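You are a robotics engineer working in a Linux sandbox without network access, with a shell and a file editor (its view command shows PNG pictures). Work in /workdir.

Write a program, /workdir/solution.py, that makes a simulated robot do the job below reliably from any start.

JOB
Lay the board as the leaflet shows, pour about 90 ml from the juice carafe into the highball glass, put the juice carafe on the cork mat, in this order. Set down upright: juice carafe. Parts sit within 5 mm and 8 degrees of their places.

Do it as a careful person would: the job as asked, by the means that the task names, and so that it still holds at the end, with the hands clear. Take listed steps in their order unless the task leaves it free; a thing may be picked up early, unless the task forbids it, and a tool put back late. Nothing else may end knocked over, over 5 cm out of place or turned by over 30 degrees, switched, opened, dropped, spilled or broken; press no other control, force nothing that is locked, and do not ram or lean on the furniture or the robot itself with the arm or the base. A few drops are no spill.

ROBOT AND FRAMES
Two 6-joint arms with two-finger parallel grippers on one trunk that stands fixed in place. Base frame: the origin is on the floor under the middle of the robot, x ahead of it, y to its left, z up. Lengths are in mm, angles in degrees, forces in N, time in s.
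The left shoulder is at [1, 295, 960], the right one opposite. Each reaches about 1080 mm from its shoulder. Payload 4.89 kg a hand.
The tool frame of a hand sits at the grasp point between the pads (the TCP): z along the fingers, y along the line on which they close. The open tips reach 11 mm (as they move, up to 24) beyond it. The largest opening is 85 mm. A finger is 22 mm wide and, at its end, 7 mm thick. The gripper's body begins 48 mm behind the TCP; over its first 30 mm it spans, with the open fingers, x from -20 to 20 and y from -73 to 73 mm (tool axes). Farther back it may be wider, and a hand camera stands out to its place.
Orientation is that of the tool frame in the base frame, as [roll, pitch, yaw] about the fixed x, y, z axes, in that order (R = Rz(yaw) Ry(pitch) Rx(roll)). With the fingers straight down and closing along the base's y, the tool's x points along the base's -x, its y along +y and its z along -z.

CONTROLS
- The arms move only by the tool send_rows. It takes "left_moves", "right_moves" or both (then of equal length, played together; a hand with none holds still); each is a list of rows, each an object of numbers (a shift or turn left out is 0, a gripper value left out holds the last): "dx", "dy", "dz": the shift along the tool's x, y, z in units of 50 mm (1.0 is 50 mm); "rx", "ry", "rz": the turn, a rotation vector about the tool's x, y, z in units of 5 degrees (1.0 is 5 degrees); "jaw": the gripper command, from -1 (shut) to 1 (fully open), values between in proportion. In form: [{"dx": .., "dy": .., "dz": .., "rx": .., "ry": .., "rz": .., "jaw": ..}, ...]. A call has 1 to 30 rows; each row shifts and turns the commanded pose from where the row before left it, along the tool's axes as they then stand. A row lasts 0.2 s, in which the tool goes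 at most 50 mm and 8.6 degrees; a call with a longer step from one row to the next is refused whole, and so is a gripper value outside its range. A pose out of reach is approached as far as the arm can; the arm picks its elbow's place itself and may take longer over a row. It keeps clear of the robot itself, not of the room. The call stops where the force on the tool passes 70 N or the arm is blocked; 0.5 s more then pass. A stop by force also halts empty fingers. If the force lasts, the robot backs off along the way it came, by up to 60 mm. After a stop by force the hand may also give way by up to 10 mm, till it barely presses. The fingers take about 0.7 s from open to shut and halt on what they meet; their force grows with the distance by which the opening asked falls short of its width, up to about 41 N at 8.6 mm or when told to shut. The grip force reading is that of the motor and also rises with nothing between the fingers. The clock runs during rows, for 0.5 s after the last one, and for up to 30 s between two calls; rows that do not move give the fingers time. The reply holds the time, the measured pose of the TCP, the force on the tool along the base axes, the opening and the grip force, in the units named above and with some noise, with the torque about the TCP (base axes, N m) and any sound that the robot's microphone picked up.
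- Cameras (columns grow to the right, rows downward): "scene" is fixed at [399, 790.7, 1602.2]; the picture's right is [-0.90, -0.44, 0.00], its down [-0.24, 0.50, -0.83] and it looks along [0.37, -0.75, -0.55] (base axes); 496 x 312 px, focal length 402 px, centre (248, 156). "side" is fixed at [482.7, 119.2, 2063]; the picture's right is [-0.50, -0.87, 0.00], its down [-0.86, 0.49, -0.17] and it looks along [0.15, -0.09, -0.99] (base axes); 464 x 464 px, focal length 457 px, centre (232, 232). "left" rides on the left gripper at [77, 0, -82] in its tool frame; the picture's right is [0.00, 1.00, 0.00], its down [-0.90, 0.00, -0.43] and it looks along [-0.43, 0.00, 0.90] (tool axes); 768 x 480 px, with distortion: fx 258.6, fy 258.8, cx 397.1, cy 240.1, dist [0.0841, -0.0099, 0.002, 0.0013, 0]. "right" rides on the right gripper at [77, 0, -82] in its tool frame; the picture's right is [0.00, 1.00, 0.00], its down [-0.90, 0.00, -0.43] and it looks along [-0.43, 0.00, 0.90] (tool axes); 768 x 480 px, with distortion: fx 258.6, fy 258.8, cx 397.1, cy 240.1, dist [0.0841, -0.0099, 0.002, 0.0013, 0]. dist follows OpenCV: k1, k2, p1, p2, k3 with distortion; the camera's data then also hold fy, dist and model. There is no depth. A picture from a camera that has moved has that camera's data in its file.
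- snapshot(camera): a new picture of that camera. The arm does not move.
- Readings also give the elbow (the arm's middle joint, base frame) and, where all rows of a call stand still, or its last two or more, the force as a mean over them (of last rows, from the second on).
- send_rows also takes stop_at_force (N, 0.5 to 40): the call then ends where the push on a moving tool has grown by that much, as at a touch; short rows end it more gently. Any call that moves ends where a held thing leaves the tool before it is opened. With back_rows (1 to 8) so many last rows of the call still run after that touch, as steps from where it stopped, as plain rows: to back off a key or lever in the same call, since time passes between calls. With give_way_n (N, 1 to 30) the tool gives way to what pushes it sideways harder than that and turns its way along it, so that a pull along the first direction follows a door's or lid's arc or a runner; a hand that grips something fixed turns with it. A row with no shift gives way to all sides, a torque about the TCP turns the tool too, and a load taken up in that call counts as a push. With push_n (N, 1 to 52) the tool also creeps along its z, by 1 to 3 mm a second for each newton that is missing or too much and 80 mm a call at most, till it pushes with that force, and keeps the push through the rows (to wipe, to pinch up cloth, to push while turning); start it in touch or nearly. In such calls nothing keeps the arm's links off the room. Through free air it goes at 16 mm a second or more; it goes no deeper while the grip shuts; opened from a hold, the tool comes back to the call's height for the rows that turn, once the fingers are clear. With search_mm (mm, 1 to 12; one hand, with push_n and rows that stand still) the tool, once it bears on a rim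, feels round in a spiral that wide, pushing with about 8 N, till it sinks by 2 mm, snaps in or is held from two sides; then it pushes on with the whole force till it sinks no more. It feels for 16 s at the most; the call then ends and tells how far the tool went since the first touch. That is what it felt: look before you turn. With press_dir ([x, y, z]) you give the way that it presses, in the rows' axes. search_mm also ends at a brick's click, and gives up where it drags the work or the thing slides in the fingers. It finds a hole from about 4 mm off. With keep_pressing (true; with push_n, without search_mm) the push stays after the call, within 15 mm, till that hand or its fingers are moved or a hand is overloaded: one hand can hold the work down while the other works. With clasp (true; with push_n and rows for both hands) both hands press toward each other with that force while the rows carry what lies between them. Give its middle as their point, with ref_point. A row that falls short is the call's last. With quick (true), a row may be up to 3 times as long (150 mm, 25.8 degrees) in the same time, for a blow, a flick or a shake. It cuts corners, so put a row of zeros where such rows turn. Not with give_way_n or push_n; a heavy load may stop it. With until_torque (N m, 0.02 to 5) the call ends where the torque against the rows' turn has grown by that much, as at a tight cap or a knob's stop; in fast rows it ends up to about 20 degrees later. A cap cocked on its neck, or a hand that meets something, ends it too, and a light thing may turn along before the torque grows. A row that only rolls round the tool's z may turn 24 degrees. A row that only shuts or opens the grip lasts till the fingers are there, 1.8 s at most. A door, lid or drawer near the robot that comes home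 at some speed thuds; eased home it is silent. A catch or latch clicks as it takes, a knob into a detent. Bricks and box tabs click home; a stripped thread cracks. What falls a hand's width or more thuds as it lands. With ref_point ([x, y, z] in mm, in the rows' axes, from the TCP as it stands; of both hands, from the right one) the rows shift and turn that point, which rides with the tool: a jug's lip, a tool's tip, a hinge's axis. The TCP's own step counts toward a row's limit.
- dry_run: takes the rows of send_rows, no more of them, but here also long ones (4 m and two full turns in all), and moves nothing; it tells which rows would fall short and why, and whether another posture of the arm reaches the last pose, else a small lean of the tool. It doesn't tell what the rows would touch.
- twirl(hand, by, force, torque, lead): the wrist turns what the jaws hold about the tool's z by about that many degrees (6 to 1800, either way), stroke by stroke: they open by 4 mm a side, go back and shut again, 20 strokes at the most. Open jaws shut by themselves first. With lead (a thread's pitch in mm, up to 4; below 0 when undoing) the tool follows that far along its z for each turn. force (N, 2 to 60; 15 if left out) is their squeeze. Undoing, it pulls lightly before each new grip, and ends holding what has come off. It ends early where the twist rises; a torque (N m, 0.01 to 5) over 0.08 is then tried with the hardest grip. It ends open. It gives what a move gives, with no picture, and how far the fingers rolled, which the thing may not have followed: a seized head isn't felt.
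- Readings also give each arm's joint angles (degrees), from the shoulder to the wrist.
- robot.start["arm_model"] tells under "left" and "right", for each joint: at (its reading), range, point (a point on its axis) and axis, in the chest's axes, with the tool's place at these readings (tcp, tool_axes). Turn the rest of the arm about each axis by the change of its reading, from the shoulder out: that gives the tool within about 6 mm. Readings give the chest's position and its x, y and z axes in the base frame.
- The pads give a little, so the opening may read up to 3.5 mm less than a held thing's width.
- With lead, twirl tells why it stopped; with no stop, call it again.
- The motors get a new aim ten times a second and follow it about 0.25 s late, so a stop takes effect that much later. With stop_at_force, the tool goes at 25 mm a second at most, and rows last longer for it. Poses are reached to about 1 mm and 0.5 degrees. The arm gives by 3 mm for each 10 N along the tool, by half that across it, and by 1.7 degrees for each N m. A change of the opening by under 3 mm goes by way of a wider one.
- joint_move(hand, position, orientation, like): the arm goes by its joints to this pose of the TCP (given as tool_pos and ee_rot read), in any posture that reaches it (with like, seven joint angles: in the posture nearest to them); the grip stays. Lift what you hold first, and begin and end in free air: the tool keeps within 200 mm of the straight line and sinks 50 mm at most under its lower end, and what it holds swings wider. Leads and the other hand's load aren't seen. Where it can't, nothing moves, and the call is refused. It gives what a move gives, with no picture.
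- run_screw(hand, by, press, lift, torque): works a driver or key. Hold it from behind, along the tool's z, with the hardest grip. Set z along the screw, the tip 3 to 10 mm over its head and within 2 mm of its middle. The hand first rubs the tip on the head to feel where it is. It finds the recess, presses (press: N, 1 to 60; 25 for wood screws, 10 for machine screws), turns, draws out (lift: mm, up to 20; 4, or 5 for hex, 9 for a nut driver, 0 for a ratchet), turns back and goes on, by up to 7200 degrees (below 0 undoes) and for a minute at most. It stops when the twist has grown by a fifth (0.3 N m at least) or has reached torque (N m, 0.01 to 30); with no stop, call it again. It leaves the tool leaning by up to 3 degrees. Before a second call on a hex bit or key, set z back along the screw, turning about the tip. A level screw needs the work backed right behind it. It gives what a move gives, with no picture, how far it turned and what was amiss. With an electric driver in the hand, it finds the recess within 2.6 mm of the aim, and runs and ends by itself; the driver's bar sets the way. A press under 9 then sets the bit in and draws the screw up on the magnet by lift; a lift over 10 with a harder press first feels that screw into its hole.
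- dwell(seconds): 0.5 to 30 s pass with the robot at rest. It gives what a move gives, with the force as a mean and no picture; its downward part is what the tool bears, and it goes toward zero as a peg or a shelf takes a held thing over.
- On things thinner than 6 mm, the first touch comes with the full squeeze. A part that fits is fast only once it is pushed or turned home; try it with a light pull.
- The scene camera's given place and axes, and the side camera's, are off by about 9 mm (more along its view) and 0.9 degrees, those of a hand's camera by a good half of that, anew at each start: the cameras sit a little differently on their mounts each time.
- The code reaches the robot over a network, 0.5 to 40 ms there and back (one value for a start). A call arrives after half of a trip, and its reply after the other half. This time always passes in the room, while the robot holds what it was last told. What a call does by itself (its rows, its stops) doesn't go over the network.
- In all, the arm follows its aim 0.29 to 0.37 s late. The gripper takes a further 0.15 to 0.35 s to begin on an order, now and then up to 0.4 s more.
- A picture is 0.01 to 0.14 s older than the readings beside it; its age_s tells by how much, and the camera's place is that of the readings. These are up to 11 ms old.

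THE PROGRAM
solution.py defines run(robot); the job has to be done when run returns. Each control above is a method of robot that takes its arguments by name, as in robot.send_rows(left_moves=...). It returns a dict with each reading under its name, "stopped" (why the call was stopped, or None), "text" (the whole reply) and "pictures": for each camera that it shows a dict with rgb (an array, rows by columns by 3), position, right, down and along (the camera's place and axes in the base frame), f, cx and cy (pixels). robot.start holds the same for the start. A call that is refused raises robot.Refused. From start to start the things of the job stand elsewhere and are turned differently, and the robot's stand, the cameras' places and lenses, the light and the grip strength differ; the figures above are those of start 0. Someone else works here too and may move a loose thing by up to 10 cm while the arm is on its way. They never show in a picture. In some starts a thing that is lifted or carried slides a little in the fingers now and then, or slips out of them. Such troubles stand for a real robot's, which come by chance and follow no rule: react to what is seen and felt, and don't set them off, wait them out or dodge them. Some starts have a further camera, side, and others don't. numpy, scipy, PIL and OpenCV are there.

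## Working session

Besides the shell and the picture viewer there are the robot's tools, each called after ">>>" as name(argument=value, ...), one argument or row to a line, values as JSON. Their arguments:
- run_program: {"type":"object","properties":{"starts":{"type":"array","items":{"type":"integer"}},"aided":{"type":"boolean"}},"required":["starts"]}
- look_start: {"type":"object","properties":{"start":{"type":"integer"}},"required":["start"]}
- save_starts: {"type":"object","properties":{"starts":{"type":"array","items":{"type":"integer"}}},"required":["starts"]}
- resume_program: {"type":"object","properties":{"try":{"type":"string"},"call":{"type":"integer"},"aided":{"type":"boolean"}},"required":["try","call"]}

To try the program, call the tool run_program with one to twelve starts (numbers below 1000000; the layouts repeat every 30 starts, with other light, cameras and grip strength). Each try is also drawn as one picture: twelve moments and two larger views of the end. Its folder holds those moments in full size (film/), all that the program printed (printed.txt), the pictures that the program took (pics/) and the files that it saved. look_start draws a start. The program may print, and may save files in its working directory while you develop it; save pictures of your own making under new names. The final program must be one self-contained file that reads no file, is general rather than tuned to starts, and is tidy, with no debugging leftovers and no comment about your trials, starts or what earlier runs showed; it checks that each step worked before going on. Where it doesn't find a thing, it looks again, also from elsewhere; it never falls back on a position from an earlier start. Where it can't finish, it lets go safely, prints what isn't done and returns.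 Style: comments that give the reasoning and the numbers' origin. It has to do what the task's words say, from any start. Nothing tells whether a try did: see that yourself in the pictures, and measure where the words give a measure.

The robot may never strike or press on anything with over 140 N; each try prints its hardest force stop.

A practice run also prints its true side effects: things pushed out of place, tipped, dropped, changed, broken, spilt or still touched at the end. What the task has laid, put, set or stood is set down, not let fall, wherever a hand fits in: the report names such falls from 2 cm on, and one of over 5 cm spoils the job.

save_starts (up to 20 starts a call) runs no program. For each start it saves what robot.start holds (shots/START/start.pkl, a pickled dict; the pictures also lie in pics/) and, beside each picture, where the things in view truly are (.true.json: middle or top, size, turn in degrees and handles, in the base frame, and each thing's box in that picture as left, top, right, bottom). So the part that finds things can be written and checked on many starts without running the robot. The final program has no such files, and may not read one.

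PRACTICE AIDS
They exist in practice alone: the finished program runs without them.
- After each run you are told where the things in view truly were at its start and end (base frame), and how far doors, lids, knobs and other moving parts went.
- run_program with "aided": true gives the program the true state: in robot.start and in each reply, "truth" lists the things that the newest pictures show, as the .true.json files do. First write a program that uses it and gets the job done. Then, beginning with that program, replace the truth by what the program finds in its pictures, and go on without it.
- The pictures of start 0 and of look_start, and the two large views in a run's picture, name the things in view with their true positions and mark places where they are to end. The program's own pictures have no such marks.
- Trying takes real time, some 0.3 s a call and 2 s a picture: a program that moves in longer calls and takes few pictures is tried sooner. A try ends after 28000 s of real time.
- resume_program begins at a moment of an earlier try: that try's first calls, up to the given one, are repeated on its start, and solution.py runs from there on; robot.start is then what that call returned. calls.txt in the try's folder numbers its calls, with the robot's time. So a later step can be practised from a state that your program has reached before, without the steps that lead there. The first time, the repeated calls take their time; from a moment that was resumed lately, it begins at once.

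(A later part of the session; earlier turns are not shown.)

```bash
cd /workdir; cat dev/parts/5_motion* dev/parts/6_eyes*
```

```text
# ---------------------------------------------------------------- moving

QUICK, STEADY, GENTLE = (46.0, 8.0), (26.0, 7.0), (12.0, 3.0)      # mm and degrees to a row
STILL = {"dx": 0.0}


def blend(a, b, parts, upright=False, swing=None):
    """Poses at these parts of the way from a to b, turning about the vertical by swing.

    With upright the tool's lean turns along, so that what it holds is never tipped."""
    (lean_a, yaw_a), (lean_b, yaw_b) = lean_and_yaw(a), lean_and_yaw(b)
    swing = wrapped(yaw_b - yaw_a) if swing is None else swing
    along = 1j * np.radians(swing) * upright
    poses = []
    for part in parts:
        lean = ((1 - part) * complex(*lean_a) * np.exp(part * along)
                + part * complex(*lean_b) * np.exp((part - 1) * along))
        poses.append(shift(*(1 - part) * a[:3, 3] + part * b[:3, 3])
                     @ leaning((lean.real, lean.imag), yaw_a + part * swing))
    return poses


def steps_between(a, b, pace):
    way = between(a, b)
    return max(length(way[:3, 3]) / pace[0], length(turn_of(way)) / pace[1])


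def eased(a, b, pace, upright=False):
    """One pose a row from a to b, starting and ending slowly."""
    steps = steps_between(a, b, pace)
    count = int(np.ceil(steps + min(steps, 2.0)))
    speed = np.minimum(np.minimum(np.arange(count), np.arange(count)[::-1]) + 1, 3)
    return blend(a, b, np.cumsum(speed) / max(speed.sum(), 1), upright)


def other(hand):
    return HANDS[hand == "left"]


class Arms:
    """Moves the hands, and keeps the latest readings and the poses last commanded."""

    def __init__(self, robot):
        self.robot, self.read = robot, robot.start
        self.aim = {hand: self.pose(hand) for hand in HANDS}
        self.base = {hand: np.add(robot.start["chest position"],
                                  robot.start["arm_model"][hand]["point"][0]) for hand in HANDS}

    def pose(self, hand):
        pose = shift(*self.read[hand + "_tool_pos"])
        pose[:3, :3] = Rotation.from_euler("xyz", self.read[hand + "_ee_rot"], True).as_matrix()
        return pose

    def opening(self, hand):
        return self.read[hand + "_width"]

    def send(self, hand, rows, **options):
        self.read = self.robot.send_rows(**{hand + "_moves": rows}, **options)
        if self.read["stopped"]:
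            self.aim[hand] = self.pose(hand)
        return self.read["stopped"]

    def follow(self, hand, poses, **options):
        """Go through the poses, one a row. Returns why the arm stopped early, if it did."""
        rows = []
        for pose in poses:
            # A step that is too long for a row is split.
            count = max(int(np.ceil(steps_between(self.aim[hand], pose, (49.5, 8.5)))), 1)
            for part in blend(self.aim[hand], pose, np.arange(1, count + 1) / count):
                step = between(self.aim[hand], part)
                rows.append(dict(zip(("dx", "dy", "dz", "rx", "ry", "rz"),
                                     np.r_[step[:3, 3] / 50, turn_of(step) / 5].tolist())))
                self.aim[hand] = part
        for first in range(0, len(rows), 30):
            if self.send(hand, rows[first:first + 30], **options):
                return self.read["stopped"]
        # Rows are relative, so the aim is drawn toward the reading lest small errors add up.
        short = steps_between(self.pose(hand), self.aim[hand], (10.0, 4.0)) > 1
        self.aim[hand] = blend(self.aim[hand], self.pose(hand), [1.0 if short else 0.45])[0]
        return "it fell short" if short else None

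    def move(self, hand, stations, pace=QUICK, upright=False):
        """Go straight from one station to the next."""
        legs = [eased(a, b, pace, upright) for a, b in zip([self.aim[hand], *stations], stations)]
        while legs:
            poses = legs.pop(0)
            while legs and len(poses) + len(legs[0]) <= 30:     # a call ends at a station
                poses += legs.pop(0)
            why = self.follow(hand, poses)
            if why:
                raise Failed(f"the {hand} arm stopped on its way: {why}")

    def feel(self, hand, pose, force=3.0, step=1.5):
        """Go slowly toward a pose until something is touched. Returns whether it was."""
        count = int(np.ceil(steps_between(self.aim[hand], pose, (step, 1.0))))
        poses = blend(self.aim[hand], pose, np.arange(1, count + 1) / count)
        return bool(self.follow(hand, poses, stop_at_force=force))

    def rest(self, hand, rows=2):
        self.send(hand, [STILL] * rows)

    def jaws(self, hand, opening):
        if abs(self.opening(hand) - opening) > 1:
            self.send(hand, [{"jaw": float(2 * opening / WIDE_OPEN - 1)}])
        return self.opening(hand)


class Room:
    """What stands where, and how the arms get past it."""

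    def __init__(self, arms):
        self.arms, self.things = arms, []
        self.held = dict.fromkeys(HANDS)
        self.bare = None        # points of the counter, and the room on bare marble round each

    def all(self, kind):
        return [thing for thing in self.things if thing.kind == kind]

    def the(self, kind):
        if not self.all(kind):
            raise Failed(f"the {kind} was not found")
        return self.all(kind)[0]

    def besides(self, thing):
        """The other things that stand about."""
        return [each for each in self.things if each is not thing and each.in_hand is None]

    def balls(self, hand, poses, opening, load=None):
        on_tool = hand_balls(round(opening))
        if load:
            points = apply(load.in_hand, SURFACE[load.kind])
            on_tool = np.vstack([on_tool, np.c_[points, np.zeros(len(points))]])
        return np.concatenate([carried(poses, on_tool), solve_arm(self.arms.base[hand], poses)[1]], 1)

    def crowding(self, hand, poses, opening, load=None, near=(), things=None):
        """How tight each pose is: 0 in the open, infinite out of reach or in contact.

        The fingers and the load may touch the things named in near, and the counter."""
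        poses = np.reshape(poses, (-1, 4, 4))
        joints = solve_arm(self.arms.base[hand], poses)[0]
        slack = np.minimum(joints - JOINT_LOW, JOINT_HIGH - joints)
        cost = np.where(slack.min(1) > 0, 0.5 * (np.maximum(1 - slack / 18, 0) ** 2).sum(1), np.inf)
        reached = np.flatnonzero(slack.min(1) > 0)
        balls = self.balls(hand, poses[reached], opening, load)
        centres, radii = balls[..., :3], balls[..., 3]
        bulky = radii > 0

        def penalty(gaps, wished):
            tight = np.maximum(1 - gaps / wished, 0).max(1, initial=0)
            return np.where(gaps.min(1, initial=np.inf) > 1.5, 2 * tight ** 2, np.inf)

        cost[reached] += penalty(np.where(bulky, centres[..., 2] - radii - COUNTER, np.inf), 14.0)
        for thing in self.things if things is None else things:
            if thing.in_hand is None:
                surface = thing.surface()
                close = np.all((centres > surface.min(0) - 85) & (centres < surface.max(0) + 85), -1)
                close &= bulky | (thing not in near)
                gaps = np.full(close.shape, np.inf)
                gaps[close] = thing.distance(centres[close]) - radii[close]
                cost[reached] += penalty(gaps, 10.0 if thing in near else 12.0 + radii / 4)
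        return cost

    def gap_between_arms(self, hand, poses, opening=WIDE_OPEN, other_pose=None, other_opening=WIDE_OPEN):
        other_pose = self.arms.aim[other(hand)] if other_pose is None else other_pose
        theirs = self.balls(other(hand), other_pose[None], other_opening)[0]
        theirs = theirs[theirs[:, 3] > 0]
        ours = self.balls(hand, np.reshape(poses, (-1, 4, 4)), opening)
        ours = ours[:, ours[0, :, 3] > 0, None]
        return (length(ours[..., :3] - theirs[:, :3]) - ours[..., 3] - theirs[:, 3]).min((1, 2))

    def route(self, hand, start, goal, opening, load=None, things=None, alone=False):
        """Stations of the shortest way that keeps its distance, or None.

        A way may rise, draw back toward the shoulder, step aside, or turn the long way round.
        A load stays level, and an open vessel rather goes round things than over them."""
        upright, vessel = bool(load), bool(load) and load.kind in ROUND
        swing = wrapped(lean_and_yaw(goal)[1] - lean_and_yaw(start)[1])
        across = np.cross(UP, goal[:3, 3] - start[:3, 3]) / max(apart(start, goal), 1.0)

        def drawn_up(pose, rise, back):
            inward = (self.arms.base[hand] - pose[:3, 3])[:2]
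            top = pose[2, 3] if rise is None else max(start[2, 3], goal[2, 3]) + rise
            return shift(*back * inward / length(inward), top - pose[2, 3]) @ pose

        def detour(rise, back, aside, extra_turn):
            climb = 0.0 if rise is None else 0.05 + rise / (150.0 if vessel else 500.0)
            return climb + back / 600.0 + abs(aside) / 500.0 + 0.2 * extra_turn

        best, least = None, np.inf
        for way in sorted(product((None, 0, 40, 90, 150), (0, 110), (0, -70, 70, -150, 150), (0, 1)),
                          key=lambda way: detour(*way)):
            if detour(*way) >= least:
                break
            rise, back, aside, extra_turn = way
            stations = [start, drawn_up(start, rise, back), drawn_up(goal, rise, back), goal]
            if aside or extra_turn:
                long_way = swing - 360 * extra_turn * np.sign(swing)
                middle = blend(*stations[1:3], [0.5], upright, long_way)[0]
                stations.insert(2, shift(*aside * across) @ middle)
            if not in_range(solve_arm(self.arms.base[hand], np.array(stations[1:]))[0]).all():
                continue
            poses = np.array([pose for a, b in zip(stations, stations[1:])
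                              for pose in eased(a, b, (20.0, 9.0), upright)[1:]] + [goal])
            joints = solve_arm(self.arms.base[hand], poses)[0]
            if in_range(joints).all() and (alone or self.gap_between_arms(hand, poses).min() > 20):
                cost = detour(*way) + self.crowding(hand, poses, opening, load, (), things).sum()
                if cost < least:
                    best, least = stations[1:], cost
        return best

    def go(self, hand, goal):
        arms, load = self.arms, self.held[hand]
        if self.crowding(hand, arms.aim[hand], arms.opening(hand), load)[0] == np.inf:
            arms.feel(hand, raised(arms.aim[hand], 50), 8.0, 4.0)       # out of a tight spot first
        stations = self.route(hand, arms.aim[hand], goal, arms.opening(hand), load)
        if stations is None:
            raise Failed(f"the {hand} arm finds no free way")
        arms.move(hand, stations, STEADY if load else QUICK, upright=bool(load))

    def park(self, hand):
        """Take the hand back before its own shoulder, high over the counter's edge."""
        base = self.arms.base[hand]
        goal = shift(base[0] + 300, base[1] * 1.2, COUNTER + 330) @ DOWN
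        if steps_between(self.arms.aim[hand], goal, QUICK) > 0.5:
            self.go(hand, goal)


# ---------------------------------------------------------------- looking

# Yaw of the tool, its lean away from the camera's side, and its height over the counter. Turns,
# leans and heights must all differ to pin down a camera; the lowest clears the carafe by 75 mm.
SURVEY = ((0, 12, 300), (80, -10, 260), (160, 0, 235), (30, 20, 235), (-70, 10, 280), (0, 0, 260))

# The least score that counts as a sighting, in the order of search: what is found hides what
# stands behind it from the searches that follow. Bare marble and look-alikes score less.
LEAST_SCORE = {"leaflet": 0.4, "carafe": 0.42, "glass": 0.37, "tumbler": 0.3, "board": 0.5, "pan": 0.35,
               "mat": 0.55, "ramekin": 0.48, "cup": 0.22, "wedge": 0.25, "straw": 0.36, "rest": 0.45,
               "cube": 0.18}
# The same for one close picture of a thing at the place where it should be.
CLOSE_SCORE = {"carafe": 0.3, "glass": 0.25, "board": 0.42, "mat": 0.5, "ramekin": 0.5, "cup": 0.35,
               "wedge": 0.5, "straw": 0.46, "cube": 0.16}
BYSTANDERS = ("leaflet", "tumbler", "pan", "cup", "rest")       # the job can do without these


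def surroundings(thing):
    """Points of the counter around a thing, out to beyond the 100 mm that it may be moved."""
    return np.vstack([ring(radius, COUNTER, 12, thing.pose[:2, 3]) for radius in (50, 130)])


class Eyes:
    """Takes the pictures and keeps the room's things up to date."""

    def __init__(self, room):
        self.room, self.arms = room, room.arms
        pictures = self.arms.read["pictures"]
        self.cameras = {name: Camera(picture, self.arms.pose(name) if name in HANDS else None)
                        for name, picture in pictures.items()}
        self.calibrated, self.expected = False, {"cube": CUBES}
        area = work_area([View(self.cameras[name], pictures[name]) for name in pictures])
        self.area = area[np.min([length(area - base) for base in self.arms.base.values()], 0) < REACH]

    def snap(self, hand):
        """A picture from the hand, once it has come to rest."""
        self.arms.rest(hand, 1)
        picture = self.arms.robot.snapshot(camera=hand)["pictures"][hand]
        return View(self.cameras[hand], picture, self.arms.pose(hand), self.arms.opening(hand),
                    self.room.held[hand])

    def sight(self, hand, poses, points):
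        """How well each point would show from each pose of the hand: 0 if not, 1 from 300 mm."""
        camera, load = self.cameras[hand], self.room.held[hand]
        eyes = poses @ camera.on_tool @ camera.mount()
        away = points - eyes[:, None, :3, 3]
        free = cv2.erode(camera.past_fingers(self.arms.opening(hand)), disc(12))
        shown = sample(free, camera.pixels(away @ eyes[:, :3, :3]))
        if load:
            shown *= [~Thing(load.kind, pose @ load.in_hand).hides(points, eye[:3, 3])
                      for pose, eye in zip(poses, eyes)]
        return shown * np.minimum(300 * -away[..., 2] / length(away) ** 2, 1.0) ** 2

    def sweep(self, area, turned=0.0):
        """Pictures that together show all of the area several times."""
        views, unseen = [], np.exp(-(length(area - area.mean(0)) / 450) ** 2)   # most in the middle
        spots = level_grid(area.min(0)[:2] - 100, area.max(0)[:2] + 100, COUNTER, 50.0).reshape(-1, 3)
        for hand in HANDS:
            self.room.park(other(hand))
            self.arms.jaws(hand, WIDE_OPEN)
            # Each arm sees to its own side, and stays short of the leaflet's top edge.
            ours, theirs = [length(area - self.arms.base[h]) for h in (hand, other(hand))]
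            share = np.clip(1 + (theirs - ours) / 300, 0.1, 1.0)
            near = spots[(length(spots - self.arms.base[hand]) < 760) & (spots[:, 0] > 250)]
            for yaw, lean, height in SURVEY:
                attitude = turn("z", turned + yaw * (1 if hand == "left" else -1)) @ leaning((lean, 0), 0)
                poses = np.array([shift(*spot + height * UP) @ attitude for spot in near])
                poses = poses[(self.room.crowding(hand, poses, WIDE_OPEN) < 0.2)
                              & (self.room.gap_between_arms(hand, poses) > 80)]
                if len(poses):
                    sights = self.sight(hand, poses, area)
                    best = (sights @ (unseen * share)).argmax()
                    unseen *= 1 - 0.9 * sights[best]
                    self.room.go(hand, poses[best])
                    views.append(self.snap(hand))
        return views

    def missing(self):
        return [kind for kind in LEAST_SCORE if len(self.room.all(kind)) < self.expected.get(kind, 1)]

    def take_stock(self, area, views):
        """Forget what the views plainly show to be gone from the area, and find what is missing."""
        for thing in self.room.besides(None):
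            if length(area[:, :2] - thing.pose[:2, 3]).min() < 50:
                close = [view for view in views if length(view.eye() - thing.pose[:3, 3]) < 400]
                sighting = fit(thing.kind, thing.pose, close, self.room.besides(thing), (0.8,))
                if sighting.seen > 0.8 and sighting.score < 0.6 * LEAST_SCORE[thing.kind]:
                    self.room.things.remove(thing)
        for kind in self.missing():
            for sighting in find(kind, area, views, self.room.besides(None)):
                new = all(apart(sighting.pose, twin.pose) > CUBE - 3 for twin in self.room.all(kind))
                if new and sighting.score > LEAST_SCORE[kind] and kind in self.missing():
                    self.room.things.append(Thing(kind, sighting.pose))

    def note_bare_marble(self, views):
        """How far each point of the area is from the counter's edge or anything dark on it."""
        plane = level_grid(self.area.min(0)[:2], self.area.max(0)[:2], COUNTER, 10.0)
        seen, marble = cv2.split(sum(view.at(np.dstack([view.free, view.marble]), plane) for view in views))
        bare = np.pad(np.uint8(blur(marble / (seen + 0.1), 0.8) > 0.5), 1)
        cells = np.round((self.area - plane[0, 0])[:, :2] / 10).astype(int) + 1
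        self.room.bare = self.area, 10 * cv2.distanceTransform(bare, cv2.DIST_L2, 5)[tuple(cells.T)]

    def survey(self):
        """Calibrate the hand cameras and find everything; look from more sides if need be."""
        views = []
        for turned in (0.0, 40.0, -40.0):
            views += self.sweep(self.area, turned)
            if not self.calibrated:
                for camera in {view.camera for view in views}:
                    camera.balance([view.rgb for view in views if view.camera is camera])
                self.calibrated = calibrate(views, self.area) < 0.5
            if self.calibrated:
                self.take_stock(self.area, views)
                self.note_bare_marble(views)
                if not self.missing():
                    break
        self.expected.update({kind: 0 for kind in self.missing() if kind in BYSTANDERS})
        if self.missing():
            raise Lost(f"the {self.missing()[0]} was not found")
        # From afar and from one side, a lying wedge has the outline of a standing one.
        self.search(self.room.the("wedge"))

    def look_round(self, hand, points, count):
        """Close pictures of the points, each from a new side."""
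        room, load, middle = self.room, self.room.held[hand], points.mean(0)
        on_tool = self.cameras[hand].on_tool
        if load:
            attitudes = [leaning(*lean_and_yaw(self.arms.aim[hand]))]
        else:
            attitudes = [leaning((lean, 0), 0) for lean in (0, 25)]
        spread = length(points - middle).max()
        # The middle of the points on a ray through the picture's free upper half.
        poses = np.array([shift(*middle) @ turn("z", yaw) @ attitude @ shift(*-apply(on_tool, far * np.array(ray)))
                          for attitude, yaw, far, ray in product(
                              attitudes, range(0, 360, 30), (170 + spread, 250 + spread),
                              ((0, -0.15, 1), (0, -0.45, 0.9), (-0.6, -0.25, 0.75), (0.6, -0.25, 0.75)))])
        poses = poses[room.crowding(hand, poses, self.arms.opening(hand), load) < 0.1]
        eyes = (poses @ on_tool)[:, :3, 3]
        worth = self.sight(hand, poses, points).mean(1) if len(poses) else np.zeros(0)
        for thing in room.besides(None):
            if thing.distance(middle) > 35:
                worth *= [1 - thing.hides(points, eye).mean() for eye in eyes]
        sides = (eyes - middle) / length(eyes - middle)[:, None]
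        views = []
        while len(views) < count and worth.max(initial=0) > 0.02:
            way = np.array([steps_between(self.arms.aim[hand], pose, QUICK) for pose in poses])
            best = (worth / (30 + way)).argmax()
            if room.route(hand, self.arms.aim[hand], poses[best], self.arms.opening(hand), load):
                room.go(hand, poses[best])
                views.append(self.snap(hand))
                worth *= np.minimum(length(sides - sides[best]) / 0.6, 1)
            worth[best] = 0
        return views

    def sees(self, thing, views):
        """Whether the thing shows where it should be, and nowhere near there clearly better."""
        kind, others = thing.kind, self.room.besides(thing)
        score = fit(kind, thing.pose, views, others, (0.4,)).score
        rivals = [fit(kind, thing.pose, views, others), *find(kind, surroundings(thing), views, others)]
        if score < max(CLOSE_SCORE[kind], best_first(rivals)[0].score - 0.07):
            return False
        # One picture is no better than the many before it, so it corrects the pose only a little.
        thing.pose = fit(kind, thing.pose, views, others, (0.2,)).pose
        return True

    def review(self, thing, hand=None):
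        """Take stock around a thing from three sides, with the nearer hand if none is named."""
        if hand is None:
            hand = min(HANDS, key=lambda hand: length(self.arms.base[hand] - thing.pose[:3, 3]))
            self.room.park(other(hand))
        area, top = surroundings(thing), thing.surface()[:, 2].max()
        self.take_stock(area, self.look_round(hand, area + (top - COUNTER) * UP, 3))

    def search(self, thing, hand=None):
        """Find a thing anew around where it was."""
        self.room.things.remove(thing)
        self.review(thing, hand)

    def confirm(self, thing, hand, views):
        """Make sure of a thing in the views. A search that has just found it counts for more."""
        trusted, thing.just_found = thing.just_found, False
        if not (self.sees(thing, views) or trusted):
            self.search(thing, hand)
            for found in self.room.all(thing.kind):
                found.just_found = apart(found.pose, thing.pose) < 3
            raise Failed(f"the {thing.kind} did not show where it had been")

    def sees_load(self, hand, views, pivot):
        """Whether the load shows in the fingers; if so, its pose there is brought up to date."""
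        thing, tool = self.room.held[hand], self.arms.pose(hand)
        views, moved = [view.of_load() for view in views], in_fingers(thing.kind, tool, pivot)

        def fitted(pose, *steps):
            return fit(thing.kind, pose, views, (), steps, moved, marks_in_hand)

        before = tool @ thing.in_hand
        slips = ([(0, 0, roll) for roll in (-6, 0, 6)] if thing.kind == "wedge" else
                 product(range(0, -30, -5), (-4, 4), (-12, -6, 0, 6, 12) if thing.kind == "carafe" else (0,)))
        rough = best_first(fitted(moved(before, slip), 1.2) for slip in slips)
        best = best_first(fitted(s.pose, 0.6, 0.25) for s in [Sighting(0, 0, before), *rough[:4]])[0]
        if best.score > max(CLOSE_SCORE[thing.kind], fitted(before, 0.05).score + 0.03):
            thing.in_hand = between(tool, best.pose)
        return best.score > CLOSE_SCORE[thing.kind]
```

```bash
cd /workdir; cat dev/parts/7_planning*
```

```text
# ---------------------------------------------------------------- choosing a grip

# width: what the fingers read on the thing; before, squeeze, after: the openings asked on the way
# in, to hold (about 5 N for each mm short) and to let go; height: where the pads take it; below:
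# how far under that they may reach; lift: what takes it clear of the board, the pan or a rim.
Hold = namedtuple("Hold", "width before squeeze after height below lift tilts")
HOLDS = {
    "glass": Hold(58.8, 85, 0, 76, 123, 20, 40, (0, -15, 15, -30, 30, -45, 45)),
    "carafe": Hold(57.8, 85, 0, 78, 119, 20, 40, (0, -30, 30, -45, 45)),
    "ramekin": Hold(50.8, 70, 0, 62, 22, 14, 40, (0, -15, 15, -30, 30, -45, 45)),
    "cup": Hold(53.5, 68, 0, 64, 34, 8, 10, (0, -15, 15, -30, 30, -45, 45)),
    "cube": Hold(27.9, 48, 23, 33, 20, 9, 42, (0, -10, 15, 30, 42, -38, -50, -58)),
    "wedge": Hold(21.9, 38, 16.5, 32, 28.5, 8.5, 40, (0, -15, 15, -30, 30, -40, 40)),
    "lying wedge": Hold(56.0, 68, 53.5, 66, 2.0, 1.5, 55, (0, -12, 12)),
    "straw": Hold(7.6, 22, 3, 16, 0, 6.5, 40, (0, -10, 10, -20, 20)),
    "lying straw": Hold(7.6, 24, 3, 16, 0, 3.2, 40, (0, -8, 8)),
}
STAND_OFF = 70.0                 # from here the camera sees the thing past the fingertips
CAMERA_ON_TOOL = (77.0, 0.0, -82.0)
TIGHT = 2.0                      # a plan that costs more is worth a detour
Grip = namedtuple("Grip", "hold pose cost")     # the tool's pose in the thing's frame
Plan = namedtuple("Plan", "cost hand grip symmetry goal")


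def is_lying(kind, pose):
    """Whether the wedge is on its side, or the straw off its rest."""
    if kind == "straw":
        return abs(pose[2, 3] - COUNTER - STRAW_ON_REST) > 0.5
    return kind == "wedge" and pose[2, 2] < 0.7


def pinch(hold, tilt):
    """The tool over a point that its pads are to take, tilted about the line they close on."""
    off_middle = np.clip(tilt / 8, -4, 4) * (hold.below < 10)      # toward the pads' lower corner
    depth = (hold.below - (PAD_HALF - abs(off_middle)) * sin(abs(tilt))) / cos(tilt)
    return leaning((tilt, 0), 0) @ shift(-off_middle, 0, depth - tip_reach(hold.width))


@lru_cache(maxsize=None)
def grips_of(kind, lying=False):
    hold = HOLDS["lying " * lying + kind]
    if kind == "straw":         # off its middle, the knuckles pass the glass more easily
        frames = [(shift(x), abs(x) / 100) for x in (0, -14, 14, -28, 28)]
    elif lying:                 # only by its two tips; the faces slope away from the pads
        frames = [(turn("x", WEDGE_LYING) @ placed(0, 3, hold.height, yaw), 0) for yaw in (90, -90)]
    elif kind == "carafe":      # no pad may lie on the spout
        frames = [(placed(0, 0, hold.height, yaw + back), (yaw / 120) ** 2)
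                  for yaw in (0, -20, 20, -40, 40, -56, 56) for back in (0, 180)]
    else:
        frames = [(shift(z=hold.height), 0)]
    return [Grip(hold, frame @ pinch(hold, tilt), cost + 0.3 * (tilt / max(hold.tilts)) ** 2)
            for frame, cost in frames for tilt in hold.tilts]


def symmetries(kind, lying=False):
    """The turns by which a grip may go round a thing, each with its cost."""
    if kind == "straw":
        return [(turn("z", yaw) @ turn("x", roll), 1 - cos(roll)) for yaw in (0, 180)
                for roll in ((0,) if lying else range(-36, 37, 6))]
    if kind == "cube":          # ice is slippery: the shutting pads turn it square to themselves
        return [(turn("z", yaw + askew), (askew / 32) ** 2) for yaw in range(0, 360, 90)
                for askew in range(-32, 33, 8)]
    step = 360 if lying else {"carafe": 360, "wedge": 180}.get(kind, 15)
    return [(turn("z", yaw), 0.0) for yaw in range(0, 360, step)]


def backed(pose, distance=STAND_OFF):
    return pose @ shift(z=-distance)


def cheapest(plans, count):
    return sorted(plans, key=lambda plan: plan[0])[:count]


class Planner:
    """Chooses hand and grip. A destination is a function of both that lists (cost, goal)."""

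    def __init__(self, room):
        self.room = room

    def in_and_out(self, hand, tools, opening, lift, near, things):
        """The cost of coming to each tool pose along the fingers, and of rising from it."""
        tools = np.reshape(tools, (-1, 4, 4))
        costs = self.room.crowding(hand, tools, opening, None, near, things)
        fits = costs < np.inf
        passed = ([backed(tools[fits], back) for back in (15, 35, STAND_OFF)]
                  + [raised(tools[fits], part * lift) for part in (0.5, 1)])
        on_way = self.room.crowding(hand, passed, opening, None, near, things)
        costs[fits] = np.maximum(costs[fits], on_way.reshape(len(passed), -1).max(0))
        return costs

    def reaching(self, hand, thing, pose, tools, hold):
        """The cost of taking the thing from a pose, with the tool at each of these."""
        there, others = Thing(thing.kind, pose), self.room.besides(thing)
        under = [each for each in others
                 if each.kind in ("board", "mat") and ground(pose[:3, 3], [each]) > COUNTER]
        return self.in_and_out(hand, tools, hold.before, hold.lift, [there, *under], [there, *others])

    def takes(self, thing, pose):
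        """All ways to take the thing from a pose, as plans without a goal."""
        lying = bool(is_lying(thing.kind, pose))
        ways = list(product(grips_of(thing.kind, lying), symmetries(thing.kind, lying)))
        tools = [pose @ symmetry @ grip.pose for grip, (symmetry, _) in ways]
        return [Plan(cost + grip.cost + askew, hand, grip, symmetry, None) for hand in HANDS
                for cost, (grip, (symmetry, askew))
                in zip(self.reaching(hand, thing, pose, tools, ways[0][0].hold), ways) if cost < np.inf]

    def onto(self, thing, goals, near=()):
        """The destination that sets the thing down at any one of the goals."""
        def destination(hand, grip):
            costs = self.in_and_out(hand, np.array(goals) @ grip.pose, grip.hold.after, grip.hold.lift,
                                    near, self.room.besides(thing))
            return [(cost, goal) for cost, goal in zip(costs, goals) if cost < np.inf]
        return destination

    def direct(self, thing, pose, destination, known=None):
        """The best plan for one hand to take the thing from this pose to the destination."""
        known, plans, others = {} if known is None else known, [], self.room.besides(thing)
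        for plan in self.takes(thing, pose):
            key, yaw = (plan.hand, id(plan.grip)), yaw_of(pose @ plan.symmetry)
            if key not in known:
                known[key] = [(cost, goal, yaw_of(goal)) for cost, goal in destination(plan.hand, plan.grip)]
            options = [(plan.cost + cost + abs(wrapped(there - yaw)) / 900, goal) for cost, goal, there in known[key]]
            plans += [plan._replace(cost=cost, goal=goal) for cost, goal in cheapest(options, 2)]

        def hidden(plan):       # the part of the thing that the camera could not see on the way in
            eye = apply(backed(pose @ plan.symmetry @ plan.grip.pose), CAMERA_ON_TOOL)
            points = apply(raised(pose, 3), SURFACE[thing.kind])
            return np.any([each.hides(points, eye) for each in others], 0).mean()

        for _, plan in cheapest([(plan.cost + hidden(plan), plan) for plan in cheapest(plans, 40)], 12):
            load, hold = Thing(thing.kind, pose, np.linalg.inv(plan.grip.pose)), plan.grip.hold
            ends = [raised(end @ plan.grip.pose, hold.lift) for end in (pose @ plan.symmetry, plan.goal)]
            if self.room.route(plan.hand, *ends, hold.width, load, others, alone=True):
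                return plan
        return None

    def free_spots(self, thing, attitude, toward, count):
        """Poses on bare counter, in roomy spots near a point, where the thing could wait."""
        spots, bare = self.room.bare
        space = np.min([bare] + [each.distance(spots) for each in self.room.besides(thing)], 0)
        space -= min(length(SURFACE[thing.kind][:, :2]).max(), 45)
        worth = np.where(space > 22, np.minimum(space, 70) - length(spots[:, :2] - toward) / 4, -np.inf)
        rest = raised(attitude, -apply(attitude, SURFACE[thing.kind])[:, 2].min())
        poses = []
        for _ in range(count):
            spot = spots[worth.argmax()]
            if worth.max() > -np.inf and ground(spot, self.room.things) == COUNTER:
                poses += [placed(*spot, yaw) @ rest for yaw in range(0, 360, 30)]
            worth[length(spots - spot) < 110] = -np.inf

        def fits(pose):         # the straw is longer than the spot is wide
            points = apply(pose, SURFACE[thing.kind])
            return (bare[length(points[:, None, :2] - spots[:, :2]).argmin(1)].min() > 20 and
                    min(each.distance(points).min() for each in self.room.besides(thing)) > 15)
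        return [pose for pose in poses if fits(pose)]

    def waiting_spots(self, thing, destination):
        """Poses before the robot from which the thing could go on, each with that cost."""
        both_reach = np.mean(list(self.room.arms.base.values()), 0)[:2] + (500, 0)
        attitude = turn("z", -yaw_of(thing.pose)) @ spin(turn_of(thing.pose))
        spots = self.free_spots(thing, attitude, both_reach, 4)
        known, distinct = {}, SYMMETRY.get(thing.kind, 30)
        onward = [(self.direct(thing, spot, destination, known), spot)
                  for spot in spots if (yaw_of(spot) + 1) % 360 < distinct]
        return [(plan.cost, spot) for plan, spot in onward if plan]

    def halfway(self, thing, spots):
        """The best plan that leaves the thing at one of the waiting spots; its cost is the whole way's."""
        def destination(hand, grip):
            turns = [turn("z", yaw) for yaw in range(0, 360, SYMMETRY.get(thing.kind, 30))]
            goals = [(onward, spot @ each) for onward, spot in spots for each in turns]
            costs = self.in_and_out(hand, [goal @ grip.pose for _, goal in goals], grip.hold.after,
                                    grip.hold.lift, (), self.room.besides(thing))
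            return [(cost + onward, goal) for cost, (onward, goal) in zip(costs, goals) if cost < np.inf]
        return self.direct(thing, thing.pose, destination)

    def out_of_the_way(self, neighbour, thing):
        """The plan that moves a neighbour by 35 mm, unturned, to where it least hinders the thing."""
        here, options = neighbour.pose, []
        for aside in ring(35, 0, 12):
            neighbour.pose = shift(*aside) @ here
            if min(each.distance(neighbour.surface()).min() for each in self.room.besides(neighbour)) > 6:
                options += [(plan.cost, aside) for plan in cheapest(self.takes(thing, thing.pose), 1)]
        neighbour.pose = here
        plans = []
        for (gain, aside), plan in product(cheapest(options, 3), cheapest(self.takes(neighbour, here), 8)):
            onto = self.onto(neighbour, [shift(*aside) @ here @ plan.symmetry])
            plans += [plan._replace(cost=plan.cost + cost + gain, goal=goal)
                      for cost, goal in onto(plan.hand, plan.grip)]
        return min(plans, key=lambda plan: plan.cost, default=None)
```

```bash
cd /workdir; cat dev/parts/8_job*
```

```text
# ---------------------------------------------------------------- the job

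STEPS = {                        # in their order: the thing that is handled, and what is asked
    "glass": ("glass", "the highball glass into its recess"),
    "ice": ("cube", "the ice cubes into the glass"),
    "wedge": ("wedge", "the orange wedge onto the rim"),
    "ramekin": ("ramekin", "the ramekin into its recess"),
    "straw": ("straw", "the straw into the groove"),
    "juice": ("carafe", "90 ml of juice into the glass"),
    "carafe": ("carafe", "the carafe onto the cork mat"),
}
PATIENCE = 14                    # parts of a step, failed or not, that one thing may take

LIP_SHORT, LIP_OVER = 19.0, 14.0     # the lip pours from here, short of the glass's axis and over its rim
# The carafe's tilt against the level of the juice that stays in it.
TILTS, LEVELS = (59.0, 70.0, 75.0, 80.0), (92.0, 61.0, 45.0, 28.0)
DRY_TILT = 52.0                  # none runs out yet
ML_PER_MM = np.pi * CARAFE_BORE ** 2 / 1000


def pouring(mouth, tilt):
    """The carafe at a tilt; mouth is the middle of the glass's rim, x the way the juice goes.

    Till the juice nears the lip, the carafe keeps higher and farther back, clear of the glass."""
    early = max(56.0 - tilt, 0.0)
    lip = shift(-LIP_SHORT - early ** 2 / 70, 0, LIP_OVER + min(1.2 * early, 40.0))
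    return mouth @ lip @ turn("y", tilt) @ shift(-SPOUT, 0, -ROUND["carafe"][1])


def cost_of(plans):
    return min((plan.cost for plan in plans if plan), default=np.inf)


class Job:
    def __init__(self, robot):
        self.arms = Arms(robot)
        self.room = Room(self.arms)
        self.eyes = Eyes(self.room)
        self.planner = Planner(self.room)
        self.setbacks = (Failed, robot.Refused)
        self.holds, self.shifted, self.foreseen = {}, Counter(), set()
        self.full_level, self.poured, self.pours = None, 0.0, 0

    # ---- where things belong

    def places(self, kind):
        """What the thing goes on, and the poses there that are equally right."""
        around = [turn("z", yaw) for yaw in range(0, 360, 180 if kind in ("wedge", "straw") else 15)]
        base = self.room.the({"cube": "glass", "wedge": "glass", "carafe": "mat"}.get(kind, "board"))
        if kind == "wedge":
            place = on_rim(base, yaw_of(self.room.the("board").pose) + 180)
        else:
            # The fingers do not fit into the glass: a cube is let go 10 mm into its mouth.
            place = base.pose @ shift(*{"glass": (*GLASS_SEAT, SEAT), "ramekin": (*RAMEKIN_SEAT, SEAT),
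                                        "straw": (*GROOVE, SEAT + STRAW_R), "carafe": (0, 0, MAT[2]),
                                        "cube": (0, 0, ROUND["glass"][1] - 10)}[kind])
        return base, [place @ each for each in around]

    def in_place(self, thing):
        pose, place = thing.pose, self.places(thing.kind)[1][0]
        askew = abs(wrapped(yaw_of(pose) - yaw_of(place), 180)) * (thing.kind not in ROUND)
        return thing.in_hand is None and length(pose[:3, 3] - place[:3, 3]) < 4.0 and askew < 6.0

    def done(self, step):
        if step == "ice":
            return self.eyes.expected["cube"] == 0
        if step == "juice":
            return self.poured > POUR_ML - 6
        try:
            return self.in_place(self.room.the(step))
        except Failed:
            return False

    def destination(self, thing):
        if thing.kind == "wedge" and thing.in_hand is None and is_lying("wedge", thing.pose):
            return self.to_other_hand(thing)
        if thing.kind == "carafe" and not self.done("juice"):
            return self.over_glass(thing)
        base, goals = self.places(thing.kind)
        return self.planner.onto(thing, goals, [base])

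    # ---- taking and letting go

    def grip(self, hand):
        return Grip(self.holds[hand], np.linalg.inv(self.room.held[hand].in_hand), 0.0)

    def holding(self, hand, hold):
        opening = self.arms.opening(hand)
        return max(hold.width - 3.5, hold.squeeze + 0.8) < opening < hold.width + 3.5

    def check_load(self, hand):
        """Take a picture, and see from it how the load sits: it may have slid in the fingers."""
        view, kind = self.eyes.snap(hand), self.room.held[hand].kind
        if not self.holding(hand, self.holds[hand]):
            raise Failed(f"the {kind} left the fingers")
        # A cube has room to spare in the glass's mouth; the straw cannot slide and still be held.
        pivot = self.holds[hand].height * UP
        if kind not in ("cube", "straw") and not self.eyes.sees_load(hand, [view], pivot):
            print(f"The {kind} does not show well in the fingers.")
        return view

    def take(self, hand, thing, grip, tool):
        """Feel the way in to the tool's pose and shut the fingers; back out if either fails."""
        arms = self.arms
        if arms.feel(hand, tool, 5.0, 3.0) and length(between(arms.pose(hand), tool)[:3, 3]) > 2.5:
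            why = f"the fingers met something on their way round the {thing.kind}"
        else:
            arms.jaws(hand, grip.hold.squeeze)
            arms.rest(hand, 1)
            if self.holding(hand, grip.hold):
                self.room.held[hand], self.holds[hand] = thing, grip.hold
                thing.in_hand = np.linalg.inv(grip.pose)
                return
            why = f"the fingers shut to {arms.opening(hand):.0f} mm, which is not the {thing.kind}"
            arms.jaws(hand, grip.hold.before)
        arms.move(hand, [backed(tool)], GENTLE)
        raise Failed(why)

    def let_go(self, hand):
        thing, self.room.held[hand] = self.room.held[hand], None
        thing.pose, thing.in_hand = self.arms.pose(hand) @ thing.in_hand, None
        self.arms.jaws(hand, self.holds[hand].after)
        self.arms.move(hand, [backed(self.arms.aim[hand])], GENTLE)

    def pick(self, thing, plan):
        arms, room, eyes, hand, hold = self.arms, self.room, self.eyes, plan.hand, plan.grip.hold
        room.park(other(hand))
        arms.jaws(hand, hold.before)
        room.go(hand, backed(thing.pose @ plan.symmetry @ plan.grip.pose))
        eyes.confirm(thing, hand, [eyes.snap(hand)])
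        tool = thing.pose @ plan.symmetry @ plan.grip.pose
        if self.planner.reaching(hand, thing, thing.pose, tool, hold)[0] == np.inf:
            raise Failed(f"the {thing.kind} lies otherwise than the grip was chosen for")
        arms.move(hand, [backed(tool, STAND_OFF - 10)], GENTLE)
        try:
            self.take(hand, thing, plan.grip, tool)
        except Failed:
            eyes.search(thing, hand)
            raise
        arms.move(hand, [raised(arms.aim[hand], hold.lift)], (7.0, 3.0))

    def choose(self, hand, destination):
        """The goal of the destination that suits the hand best, with the grip that it has."""
        thing, grip, here = self.room.held[hand], self.grip(hand), self.arms.aim[hand]
        options = [(cost + steps_between(here, goal @ grip.pose, QUICK) / 80, goal)
                   for cost, goal in destination(hand, grip)]
        for _, goal in cheapest(options, 8):
            if self.room.route(hand, here, raised(goal @ grip.pose, grip.hold.lift), grip.hold.width, thing):
                return goal
        return None

    def carry_over(self, hand, goal):
        self.room.go(hand, raised(goal @ self.grip(hand).pose, self.holds[hand].lift))
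        return self.check_load(hand)

    def set_aside(self, hand, spot=None):
        """Stand what the hand holds on the bare counter; failing that, lay it there as it hangs."""
        arms, thing, hold = self.arms, self.room.held[hand], self.holds[hand]
        if spot is None:
            hanging = spin(turn_of(arms.aim[hand] @ thing.in_hand))
            proper = turn("x", -WEDGE_LYING * (hold is HOLDS["lying wedge"]))
            for attitude in (proper, hanging):
                spots = self.planner.free_spots(thing, attitude, arms.aim[hand][:2, 3], 5)
                if spot is None and spots:
                    spot = self.choose(hand, self.planner.onto(thing, spots))
        if spot is None:
            raise Failed(f"there is no free spot for the {thing.kind}")
        self.carry_over(hand, spot)
        tool = spot @ self.grip(hand).pose
        arms.move(hand, [raised(tool, min(hold.lift, 20))], GENTLE)
        arms.feel(hand, raised(tool, -8))
        self.let_go(hand)
        thing.pose = spot
        self.eyes.confirm(thing, hand, [self.eyes.snap(hand)])

    def lower(self, hand, goal):
        """Lower the load onto its place; if it lands on an edge, try a little to each side."""
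        arms, thing = self.arms, self.room.held[hand]
        # How far over its place a thing can first touch, and how high it may be let go: with the
        # straw the fingertips meet the board first, and with a wedge that has rolled, the rim.
        edge, slack = {"wedge": (NOTCH, 10.0), "cube": (10.0, 3.0), "straw": (10.0, 14.0),
                       "carafe": (6.0, 8.0)}.get(thing.kind, (BOARD[2] - SEAT, 4.0))
        sides = ([(x, 0, 0) for x in (2.5, -2.5, 5, -5)] if thing.kind == "wedge"
                 else [*ring(2.2, 0, 6), *ring(4.4, 0, 10)])
        for aside in [(0, 0, 0), *sides]:
            tool = goal @ shift(*aside) @ self.grip(hand).pose
            arms.move(hand, [raised(tool, edge + 12)], GENTLE)
            touched = arms.feel(hand, raised(tool, 0 if thing.kind == "cube" else -6))
            self.check_load(hand)
            height = (arms.pose(hand) @ thing.in_hand)[2, 3] - goal[2, 3]
            if height < slack and (touched or thing.kind == "cube"):
                return
            arms.move(hand, [raised(tool, edge + 12)], GENTLE)
            if not touched:
                break
        arms.move(hand, [raised(tool, self.holds[hand].lift)], GENTLE)
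        raise Failed(f"the {thing.kind} ended {height:.0f} mm over its place")

    def put(self, hand):
        """Set what the hand holds on its place, and see that it is there."""
        room, eyes, thing = self.room, self.eyes, self.room.held[hand]
        base, goal = self.places(thing.kind)[0], self.choose(hand, self.destination(thing))
        if goal is None:
            return self.set_aside(hand)
        on_base = between(base.pose, goal)
        eyes.confirm(base, hand, [self.carry_over(hand, goal)])
        self.lower(hand, base.pose @ on_base)
        self.let_go(hand)
        thing.pose = base.pose @ on_base
        if thing.kind == "cube":    # it was let go inside the mouth, and cannot jam in the glass
            room.things.remove(thing)
            eyes.expected["cube"] -= 1
        eyes.confirm(base if thing.kind == "cube" else thing, hand, [eyes.snap(hand)])

    # ---- a wedge that lies on its side

    def to_other_hand(self, thing):
        """The destination that holds a lying wedge up for the other hand to take by its peel."""
        def destination(hand, grip):
            inward = -np.sign(self.arms.base[hand][1])
            tools = [placed(x, -inward * y, COUNTER + z, inward * yaw) @ leaning((lean, 0), 0)
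                     for x, y, z, yaw, lean in product((480, 580), (-40, 40), (200,), (70, 90), (40, 55))]
            costs = self.planner.in_and_out(hand, tools, grip.hold.after, 0, (), self.room.besides(thing))
            goals = [tool @ np.linalg.inv(grip.pose) for tool in tools]
            takers = self.takers(other(hand), thing)
            options = [(cost + self.receiving(other(hand), takers, goal, tool)[0], raised(goal, -grip.hold.lift))
                       for cost, goal, tool in zip(costs, goals, tools)]
            return [option for option in options if option[0] < np.inf]
        return destination

    def takers(self, hand, thing):
        """The grips by the peel with which this hand can seat the wedge, each with that cost."""
        base, goals = self.places("wedge")
        onto = self.planner.onto(thing, goals, [base])
        return [Grip(grip.hold, symmetry @ grip.pose, grip.cost + cost) for grip in grips_of("wedge")
                for cost, _ in cheapest(onto(hand, grip), 1) for symmetry, _ in symmetries("wedge")]

    def receiving(self, hand, grips, wedge, giver):
        """The cost and the grip with which the hand best takes the wedge from the giving tool."""
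        if not grips:
            return np.inf, None
        tools = [wedge @ grip.pose for grip in grips]
        opening = HOLDS["wedge"].before
        gaps = self.room.gap_between_arms(hand, tools, opening, giver, HOLDS["lying wedge"].after)
        costs = self.planner.in_and_out(hand, tools, opening, 0, (), self.room.besides(self.room.the("wedge")))
        costs = np.where(gaps > 3, costs + [grip.cost for grip in grips], np.inf)
        return costs.min(), grips[costs.argmin()]

    def hand_over(self, giver):
        arms, room, taker, thing = self.arms, self.room, other(giver), self.room.held[giver]
        goal = self.choose(giver, self.to_other_hand(thing))
        if goal is None:
            return self.set_aside(giver)
        own_view = self.carry_over(giver, goal)
        wedge = arms.pose(giver) @ thing.in_hand
        cost, grip = self.receiving(taker, self.takers(taker, thing), wedge, arms.aim[giver])
        if cost == np.inf:
            raise Failed("the wedge has swung out of the other hand's reach")
        arms.jaws(taker, grip.hold.before)
        room.go(taker, backed(wedge @ grip.pose))
        self.eyes.sees_load(giver, [own_view, self.eyes.snap(taker)], self.holds[giver].height * UP)
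        tool = arms.pose(giver) @ thing.in_hand @ grip.pose
        arms.move(taker, [backed(tool, 30)], GENTLE)
        self.take(taker, thing, grip, tool)
        room.held[giver] = None
        arms.jaws(giver, 76)
        for hand in (giver, taker):
            arms.move(hand, [backed(arms.aim[hand], 50)], GENTLE)
        room.park(giver)

    # ---- pouring

    def over_glass(self, thing):
        """The destination that stands the carafe beside the glass, where it can tip to pour."""
        glass, away = self.room.the("glass"), yaw_of(self.room.the("board").pose) + 180
        # The carafe keeps 70 degrees or more from the wedge's side of the rim.
        mouths = [placed(*glass.pose[:3, 3] + ROUND["glass"][1] * UP, away + off) for off in range(-110, 111, 10)]
        mat, on_mat = self.places("carafe")

        def destination(hand, grip):
            if grip.pose[0, 2] < -0.1 or grip.pose[0, 0] > 0:   # the hand and its camera stay behind
                return []
            load = Thing("carafe", thing.pose, np.linalg.inv(grip.pose))
            costs = np.max([self.room.crowding(hand, [pouring(mouth, tilt) @ grip.pose for mouth in mouths],
                                               grip.hold.width, load, [glass], self.room.besides(thing))
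                            for tilt in (0, 25, 50, 65, 80)], 0)
            onward = min([TIGHT] + [cost for cost, _ in self.planner.onto(thing, on_mat, [mat])(hand, grip)])
            return [(cost + onward, raised(pouring(mouth, 0), -grip.hold.lift))
                    for cost, mouth in zip(costs, mouths) if cost < np.inf]
        return destination

    def gauge(self, hand, mouth):
        """Hold the carafe plumb, and tell from its level how much has been poured.

        If the red glass behind it blurs the level, the hand turns to see it from another side."""
        arms, carafe, readings = self.arms, self.room.held[hand], [(0.0, 0.0)]
        for yaw in (0, 35, -35):
            tool = pouring(mouth, 0) @ turn("z", yaw) @ self.grip(hand).pose
            free = yaw == 0 or self.room.crowding(hand, tool, arms.opening(hand), carafe)[0] < TIGHT
            if free and max(readings)[0] < 0.3:
                arms.move(hand, [tool], GENTLE, upright=True)
                arms.rest(hand, 5)
                view = self.check_load(hand).of_load()
                readings.append(juice_level(arms.pose(hand) @ carafe.in_hand, view))
        sharpness, level = max(readings)
        if sharpness < 0.12:
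            raise Failed("the level of the juice does not show")
        self.full_level = self.full_level or level
        self.poured = (self.full_level - level) * ML_PER_MM

    def tip(self, hand, mouth, first, second, step):
        """Tip the carafe about its lip from one tilt to another, by so many degrees a row."""
        def tools(tilts):
            return [pouring(mouth, tilt) @ self.grip(hand).pose for tilt in tilts]

        self.arms.move(hand, tools([first]), GENTLE, upright=first == 0)
        tilts = np.linspace(first, second, int(abs(second - first) / step) + 2)[1:]
        why = self.arms.follow(hand, tools(tilts))
        if why:
            self.arms.move(hand, tools((40, 20, 0)), GENTLE)
            raise Failed(f"the pour was stopped: {why}")

    def pour(self, hand):
        """Tip the carafe until no more than the juice that is to stay can stay in it."""
        glass = self.room.the("glass")
        goal = self.choose(hand, self.over_glass(self.room.held[hand]))
        if goal is not None:
            self.carry_over(hand, goal)
        # A carafe that has slid till it hangs by its rim is set down and taken afresh.
        if goal is None or self.grip(hand).pose[2, 3] > ROUND["carafe"][1] - 14:
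            return self.set_aside(hand)
        mouth = placed(*glass.pose[:3, 3] + ROUND["glass"][1] * UP, yaw_of(goal))
        self.gauge(hand, mouth)
        if not self.done("juice"):
            last = np.interp(POUR_ML / ML_PER_MM - self.full_level, np.negative(LEVELS), TILTS)
            last += 0.6 * min(self.pours, 3)        # a pour that fell short is topped up, by 4 ml each time
            self.pours += 1
            self.tip(hand, mouth, 0, DRY_TILT, 3.0)
            self.check_load(hand)
            self.tip(hand, mouth, DRY_TILT, last, 0.45)
            self.arms.rest(hand, 15)
            self.tip(hand, mouth, last, 0, 3.0)
            self.gauge(hand, mouth)
        print(f"Poured {self.poured:.0f} ml.")

    # ---- the steps in their order

    def relay(self, thing, plan):
        self.pick(thing, plan)
        self.set_aside(plan.hand, plan.goal)

    def fetch_forward(self, thing):
        """Move a thing to a better spot now if the garnished glass would box it in later."""
        room, planner, glass = self.room, self.planner, self.room.the("glass")
        now, glass.pose = glass.pose, self.places("glass")[1][0]
        garnish = [Thing("wedge", self.places("wedge")[1][0])] * (thing.kind not in ("cube", "wedge"))
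        room.things += garnish
        later = cost_of(planner.takes(thing, thing.pose))
        spots = later > TIGHT and planner.waiting_spots(thing, self.destination(thing))
        room.things, glass.pose = [each for each in room.things if each not in garnish], now
        plan = spots and planner.halfway(thing, spots)
        if cost_of([plan]) + 1.0 < later:
            self.relay(thing, plan)

    def fetch(self, kind):
        """Pick up a thing of that kind; if no grip takes it to its place, first make that possible."""
        room, planner = self.room, self.planner
        for thing in sorted(room.all(kind), key=lambda thing: length(thing.pose[:2, 3])):
            plan = planner.direct(thing, thing.pose, self.destination(thing))
            if cost_of([plan]) < TIGHT:
                return self.pick(thing, plan)
        takes = planner.takes(thing, thing.pose)
        for neighbour in room.besides(thing) if cost_of(takes) > TIGHT / 2 else []:
            # The cup is moved only once, so that it stays within 50 mm of its place.
            loose = neighbour.kind == "cube" or (neighbour.kind == "cup" and not self.shifted["cup"])
            if loose and neighbour.distance(thing.surface()).min() < 30:
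                aside = planner.out_of_the_way(neighbour, thing)
                if cost_of([aside]) + 1.0 < cost_of([plan]):
                    self.pick(neighbour, aside)
                    self.shifted[neighbour.kind] += 1
                    return self.set_aside(aside.hand, aside.goal)
        spots = takes and planner.waiting_spots(thing, self.destination(thing))
        halfway = spots and planner.halfway(thing, spots)
        if cost_of([halfway]) + 1.5 < cost_of([plan]):
            return self.relay(thing, halfway)
        if plan is None:
            raise Failed(f"no grip takes the {kind} to its place")
        return self.pick(thing, plan)

    def advance(self, step):
        """Do the next part of a step."""
        kind = STEPS[step][0]
        for hand, load in self.room.held.items():
            if load and load.kind != kind:
                return self.set_aside(hand)
            if load and self.holds[hand] is HOLDS["lying wedge"]:
                return self.hand_over(hand)
            if load:
                return self.pour(hand) if step == "juice" else self.put(hand)
        for thing in list(self.room.things) if step == "glass" else []:
            if thing.kind in ("cube", "wedge", "ramekin", "straw", "carafe") and thing not in self.foreseen:
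                self.fetch_forward(thing)
                self.foreseen.add(thing)
        return self.fetch(kind)

    def catch_up(self):
        """Notice a load that has slipped out, and find whatever is missing."""
        for hand, load in self.room.held.items():
            if load and not self.holding(hand, self.holds[hand]):
                self.let_go(hand)
                self.eyes.search(load, hand)
        if self.eyes.missing():
            for hand in filter(self.room.held.get, HANDS):
                self.set_aside(hand)
            self.eyes.survey()

    def work(self):
        """Go on with the first step that is not done, until all are or one has taken too long."""
        tries, step, reviewed = Counter(), "glass", set()
        while tries[step] < PATIENCE * (2 if step == "ice" else 1):
            tries[step] += 1
            try:
                self.catch_up()
                step = next((step for step in STEPS if not self.done(step)), None)
                # The laid board is looked over once before the pour and once at the end.
                if step in ("juice", None) and step not in reviewed:
                    reviewed.add(step)
                    self.eyes.review(self.room.the("glass"))
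                elif step:
                    self.advance(step)
                else:
                    return
            except self.setbacks as why:
                print(f"Once more: {why}.")
                self.arms.rest(HANDS[0], 4)
            except Lost as why:
                print(f"Giving up: {why}.")
                return

    def finish(self):
        """Set down what is still held, clear the hands away, and say what is left undone."""
        for hand in sorted(HANDS, key=lambda hand: not self.room.held[hand]):
            with suppress(*self.setbacks):
                if self.room.held[hand]:
                    self.set_aside(hand)
            with suppress(*self.setbacks):
                if self.room.held[hand]:        # no way to a free spot: onto what is under it
                    self.arms.feel(hand, raised(self.arms.aim[hand], -250), step=4.0)
                    self.let_go(hand)
                self.room.park(hand)
        undone = [text for step, (_, text) in STEPS.items() if not self.done(step)]
        print("Not done: " + "; ".join(undone) + "." if undone else "All steps are done.")


def run(robot):
    job = Job(robot)
    try:
        job.work()
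    finally:
        job.finish()
```

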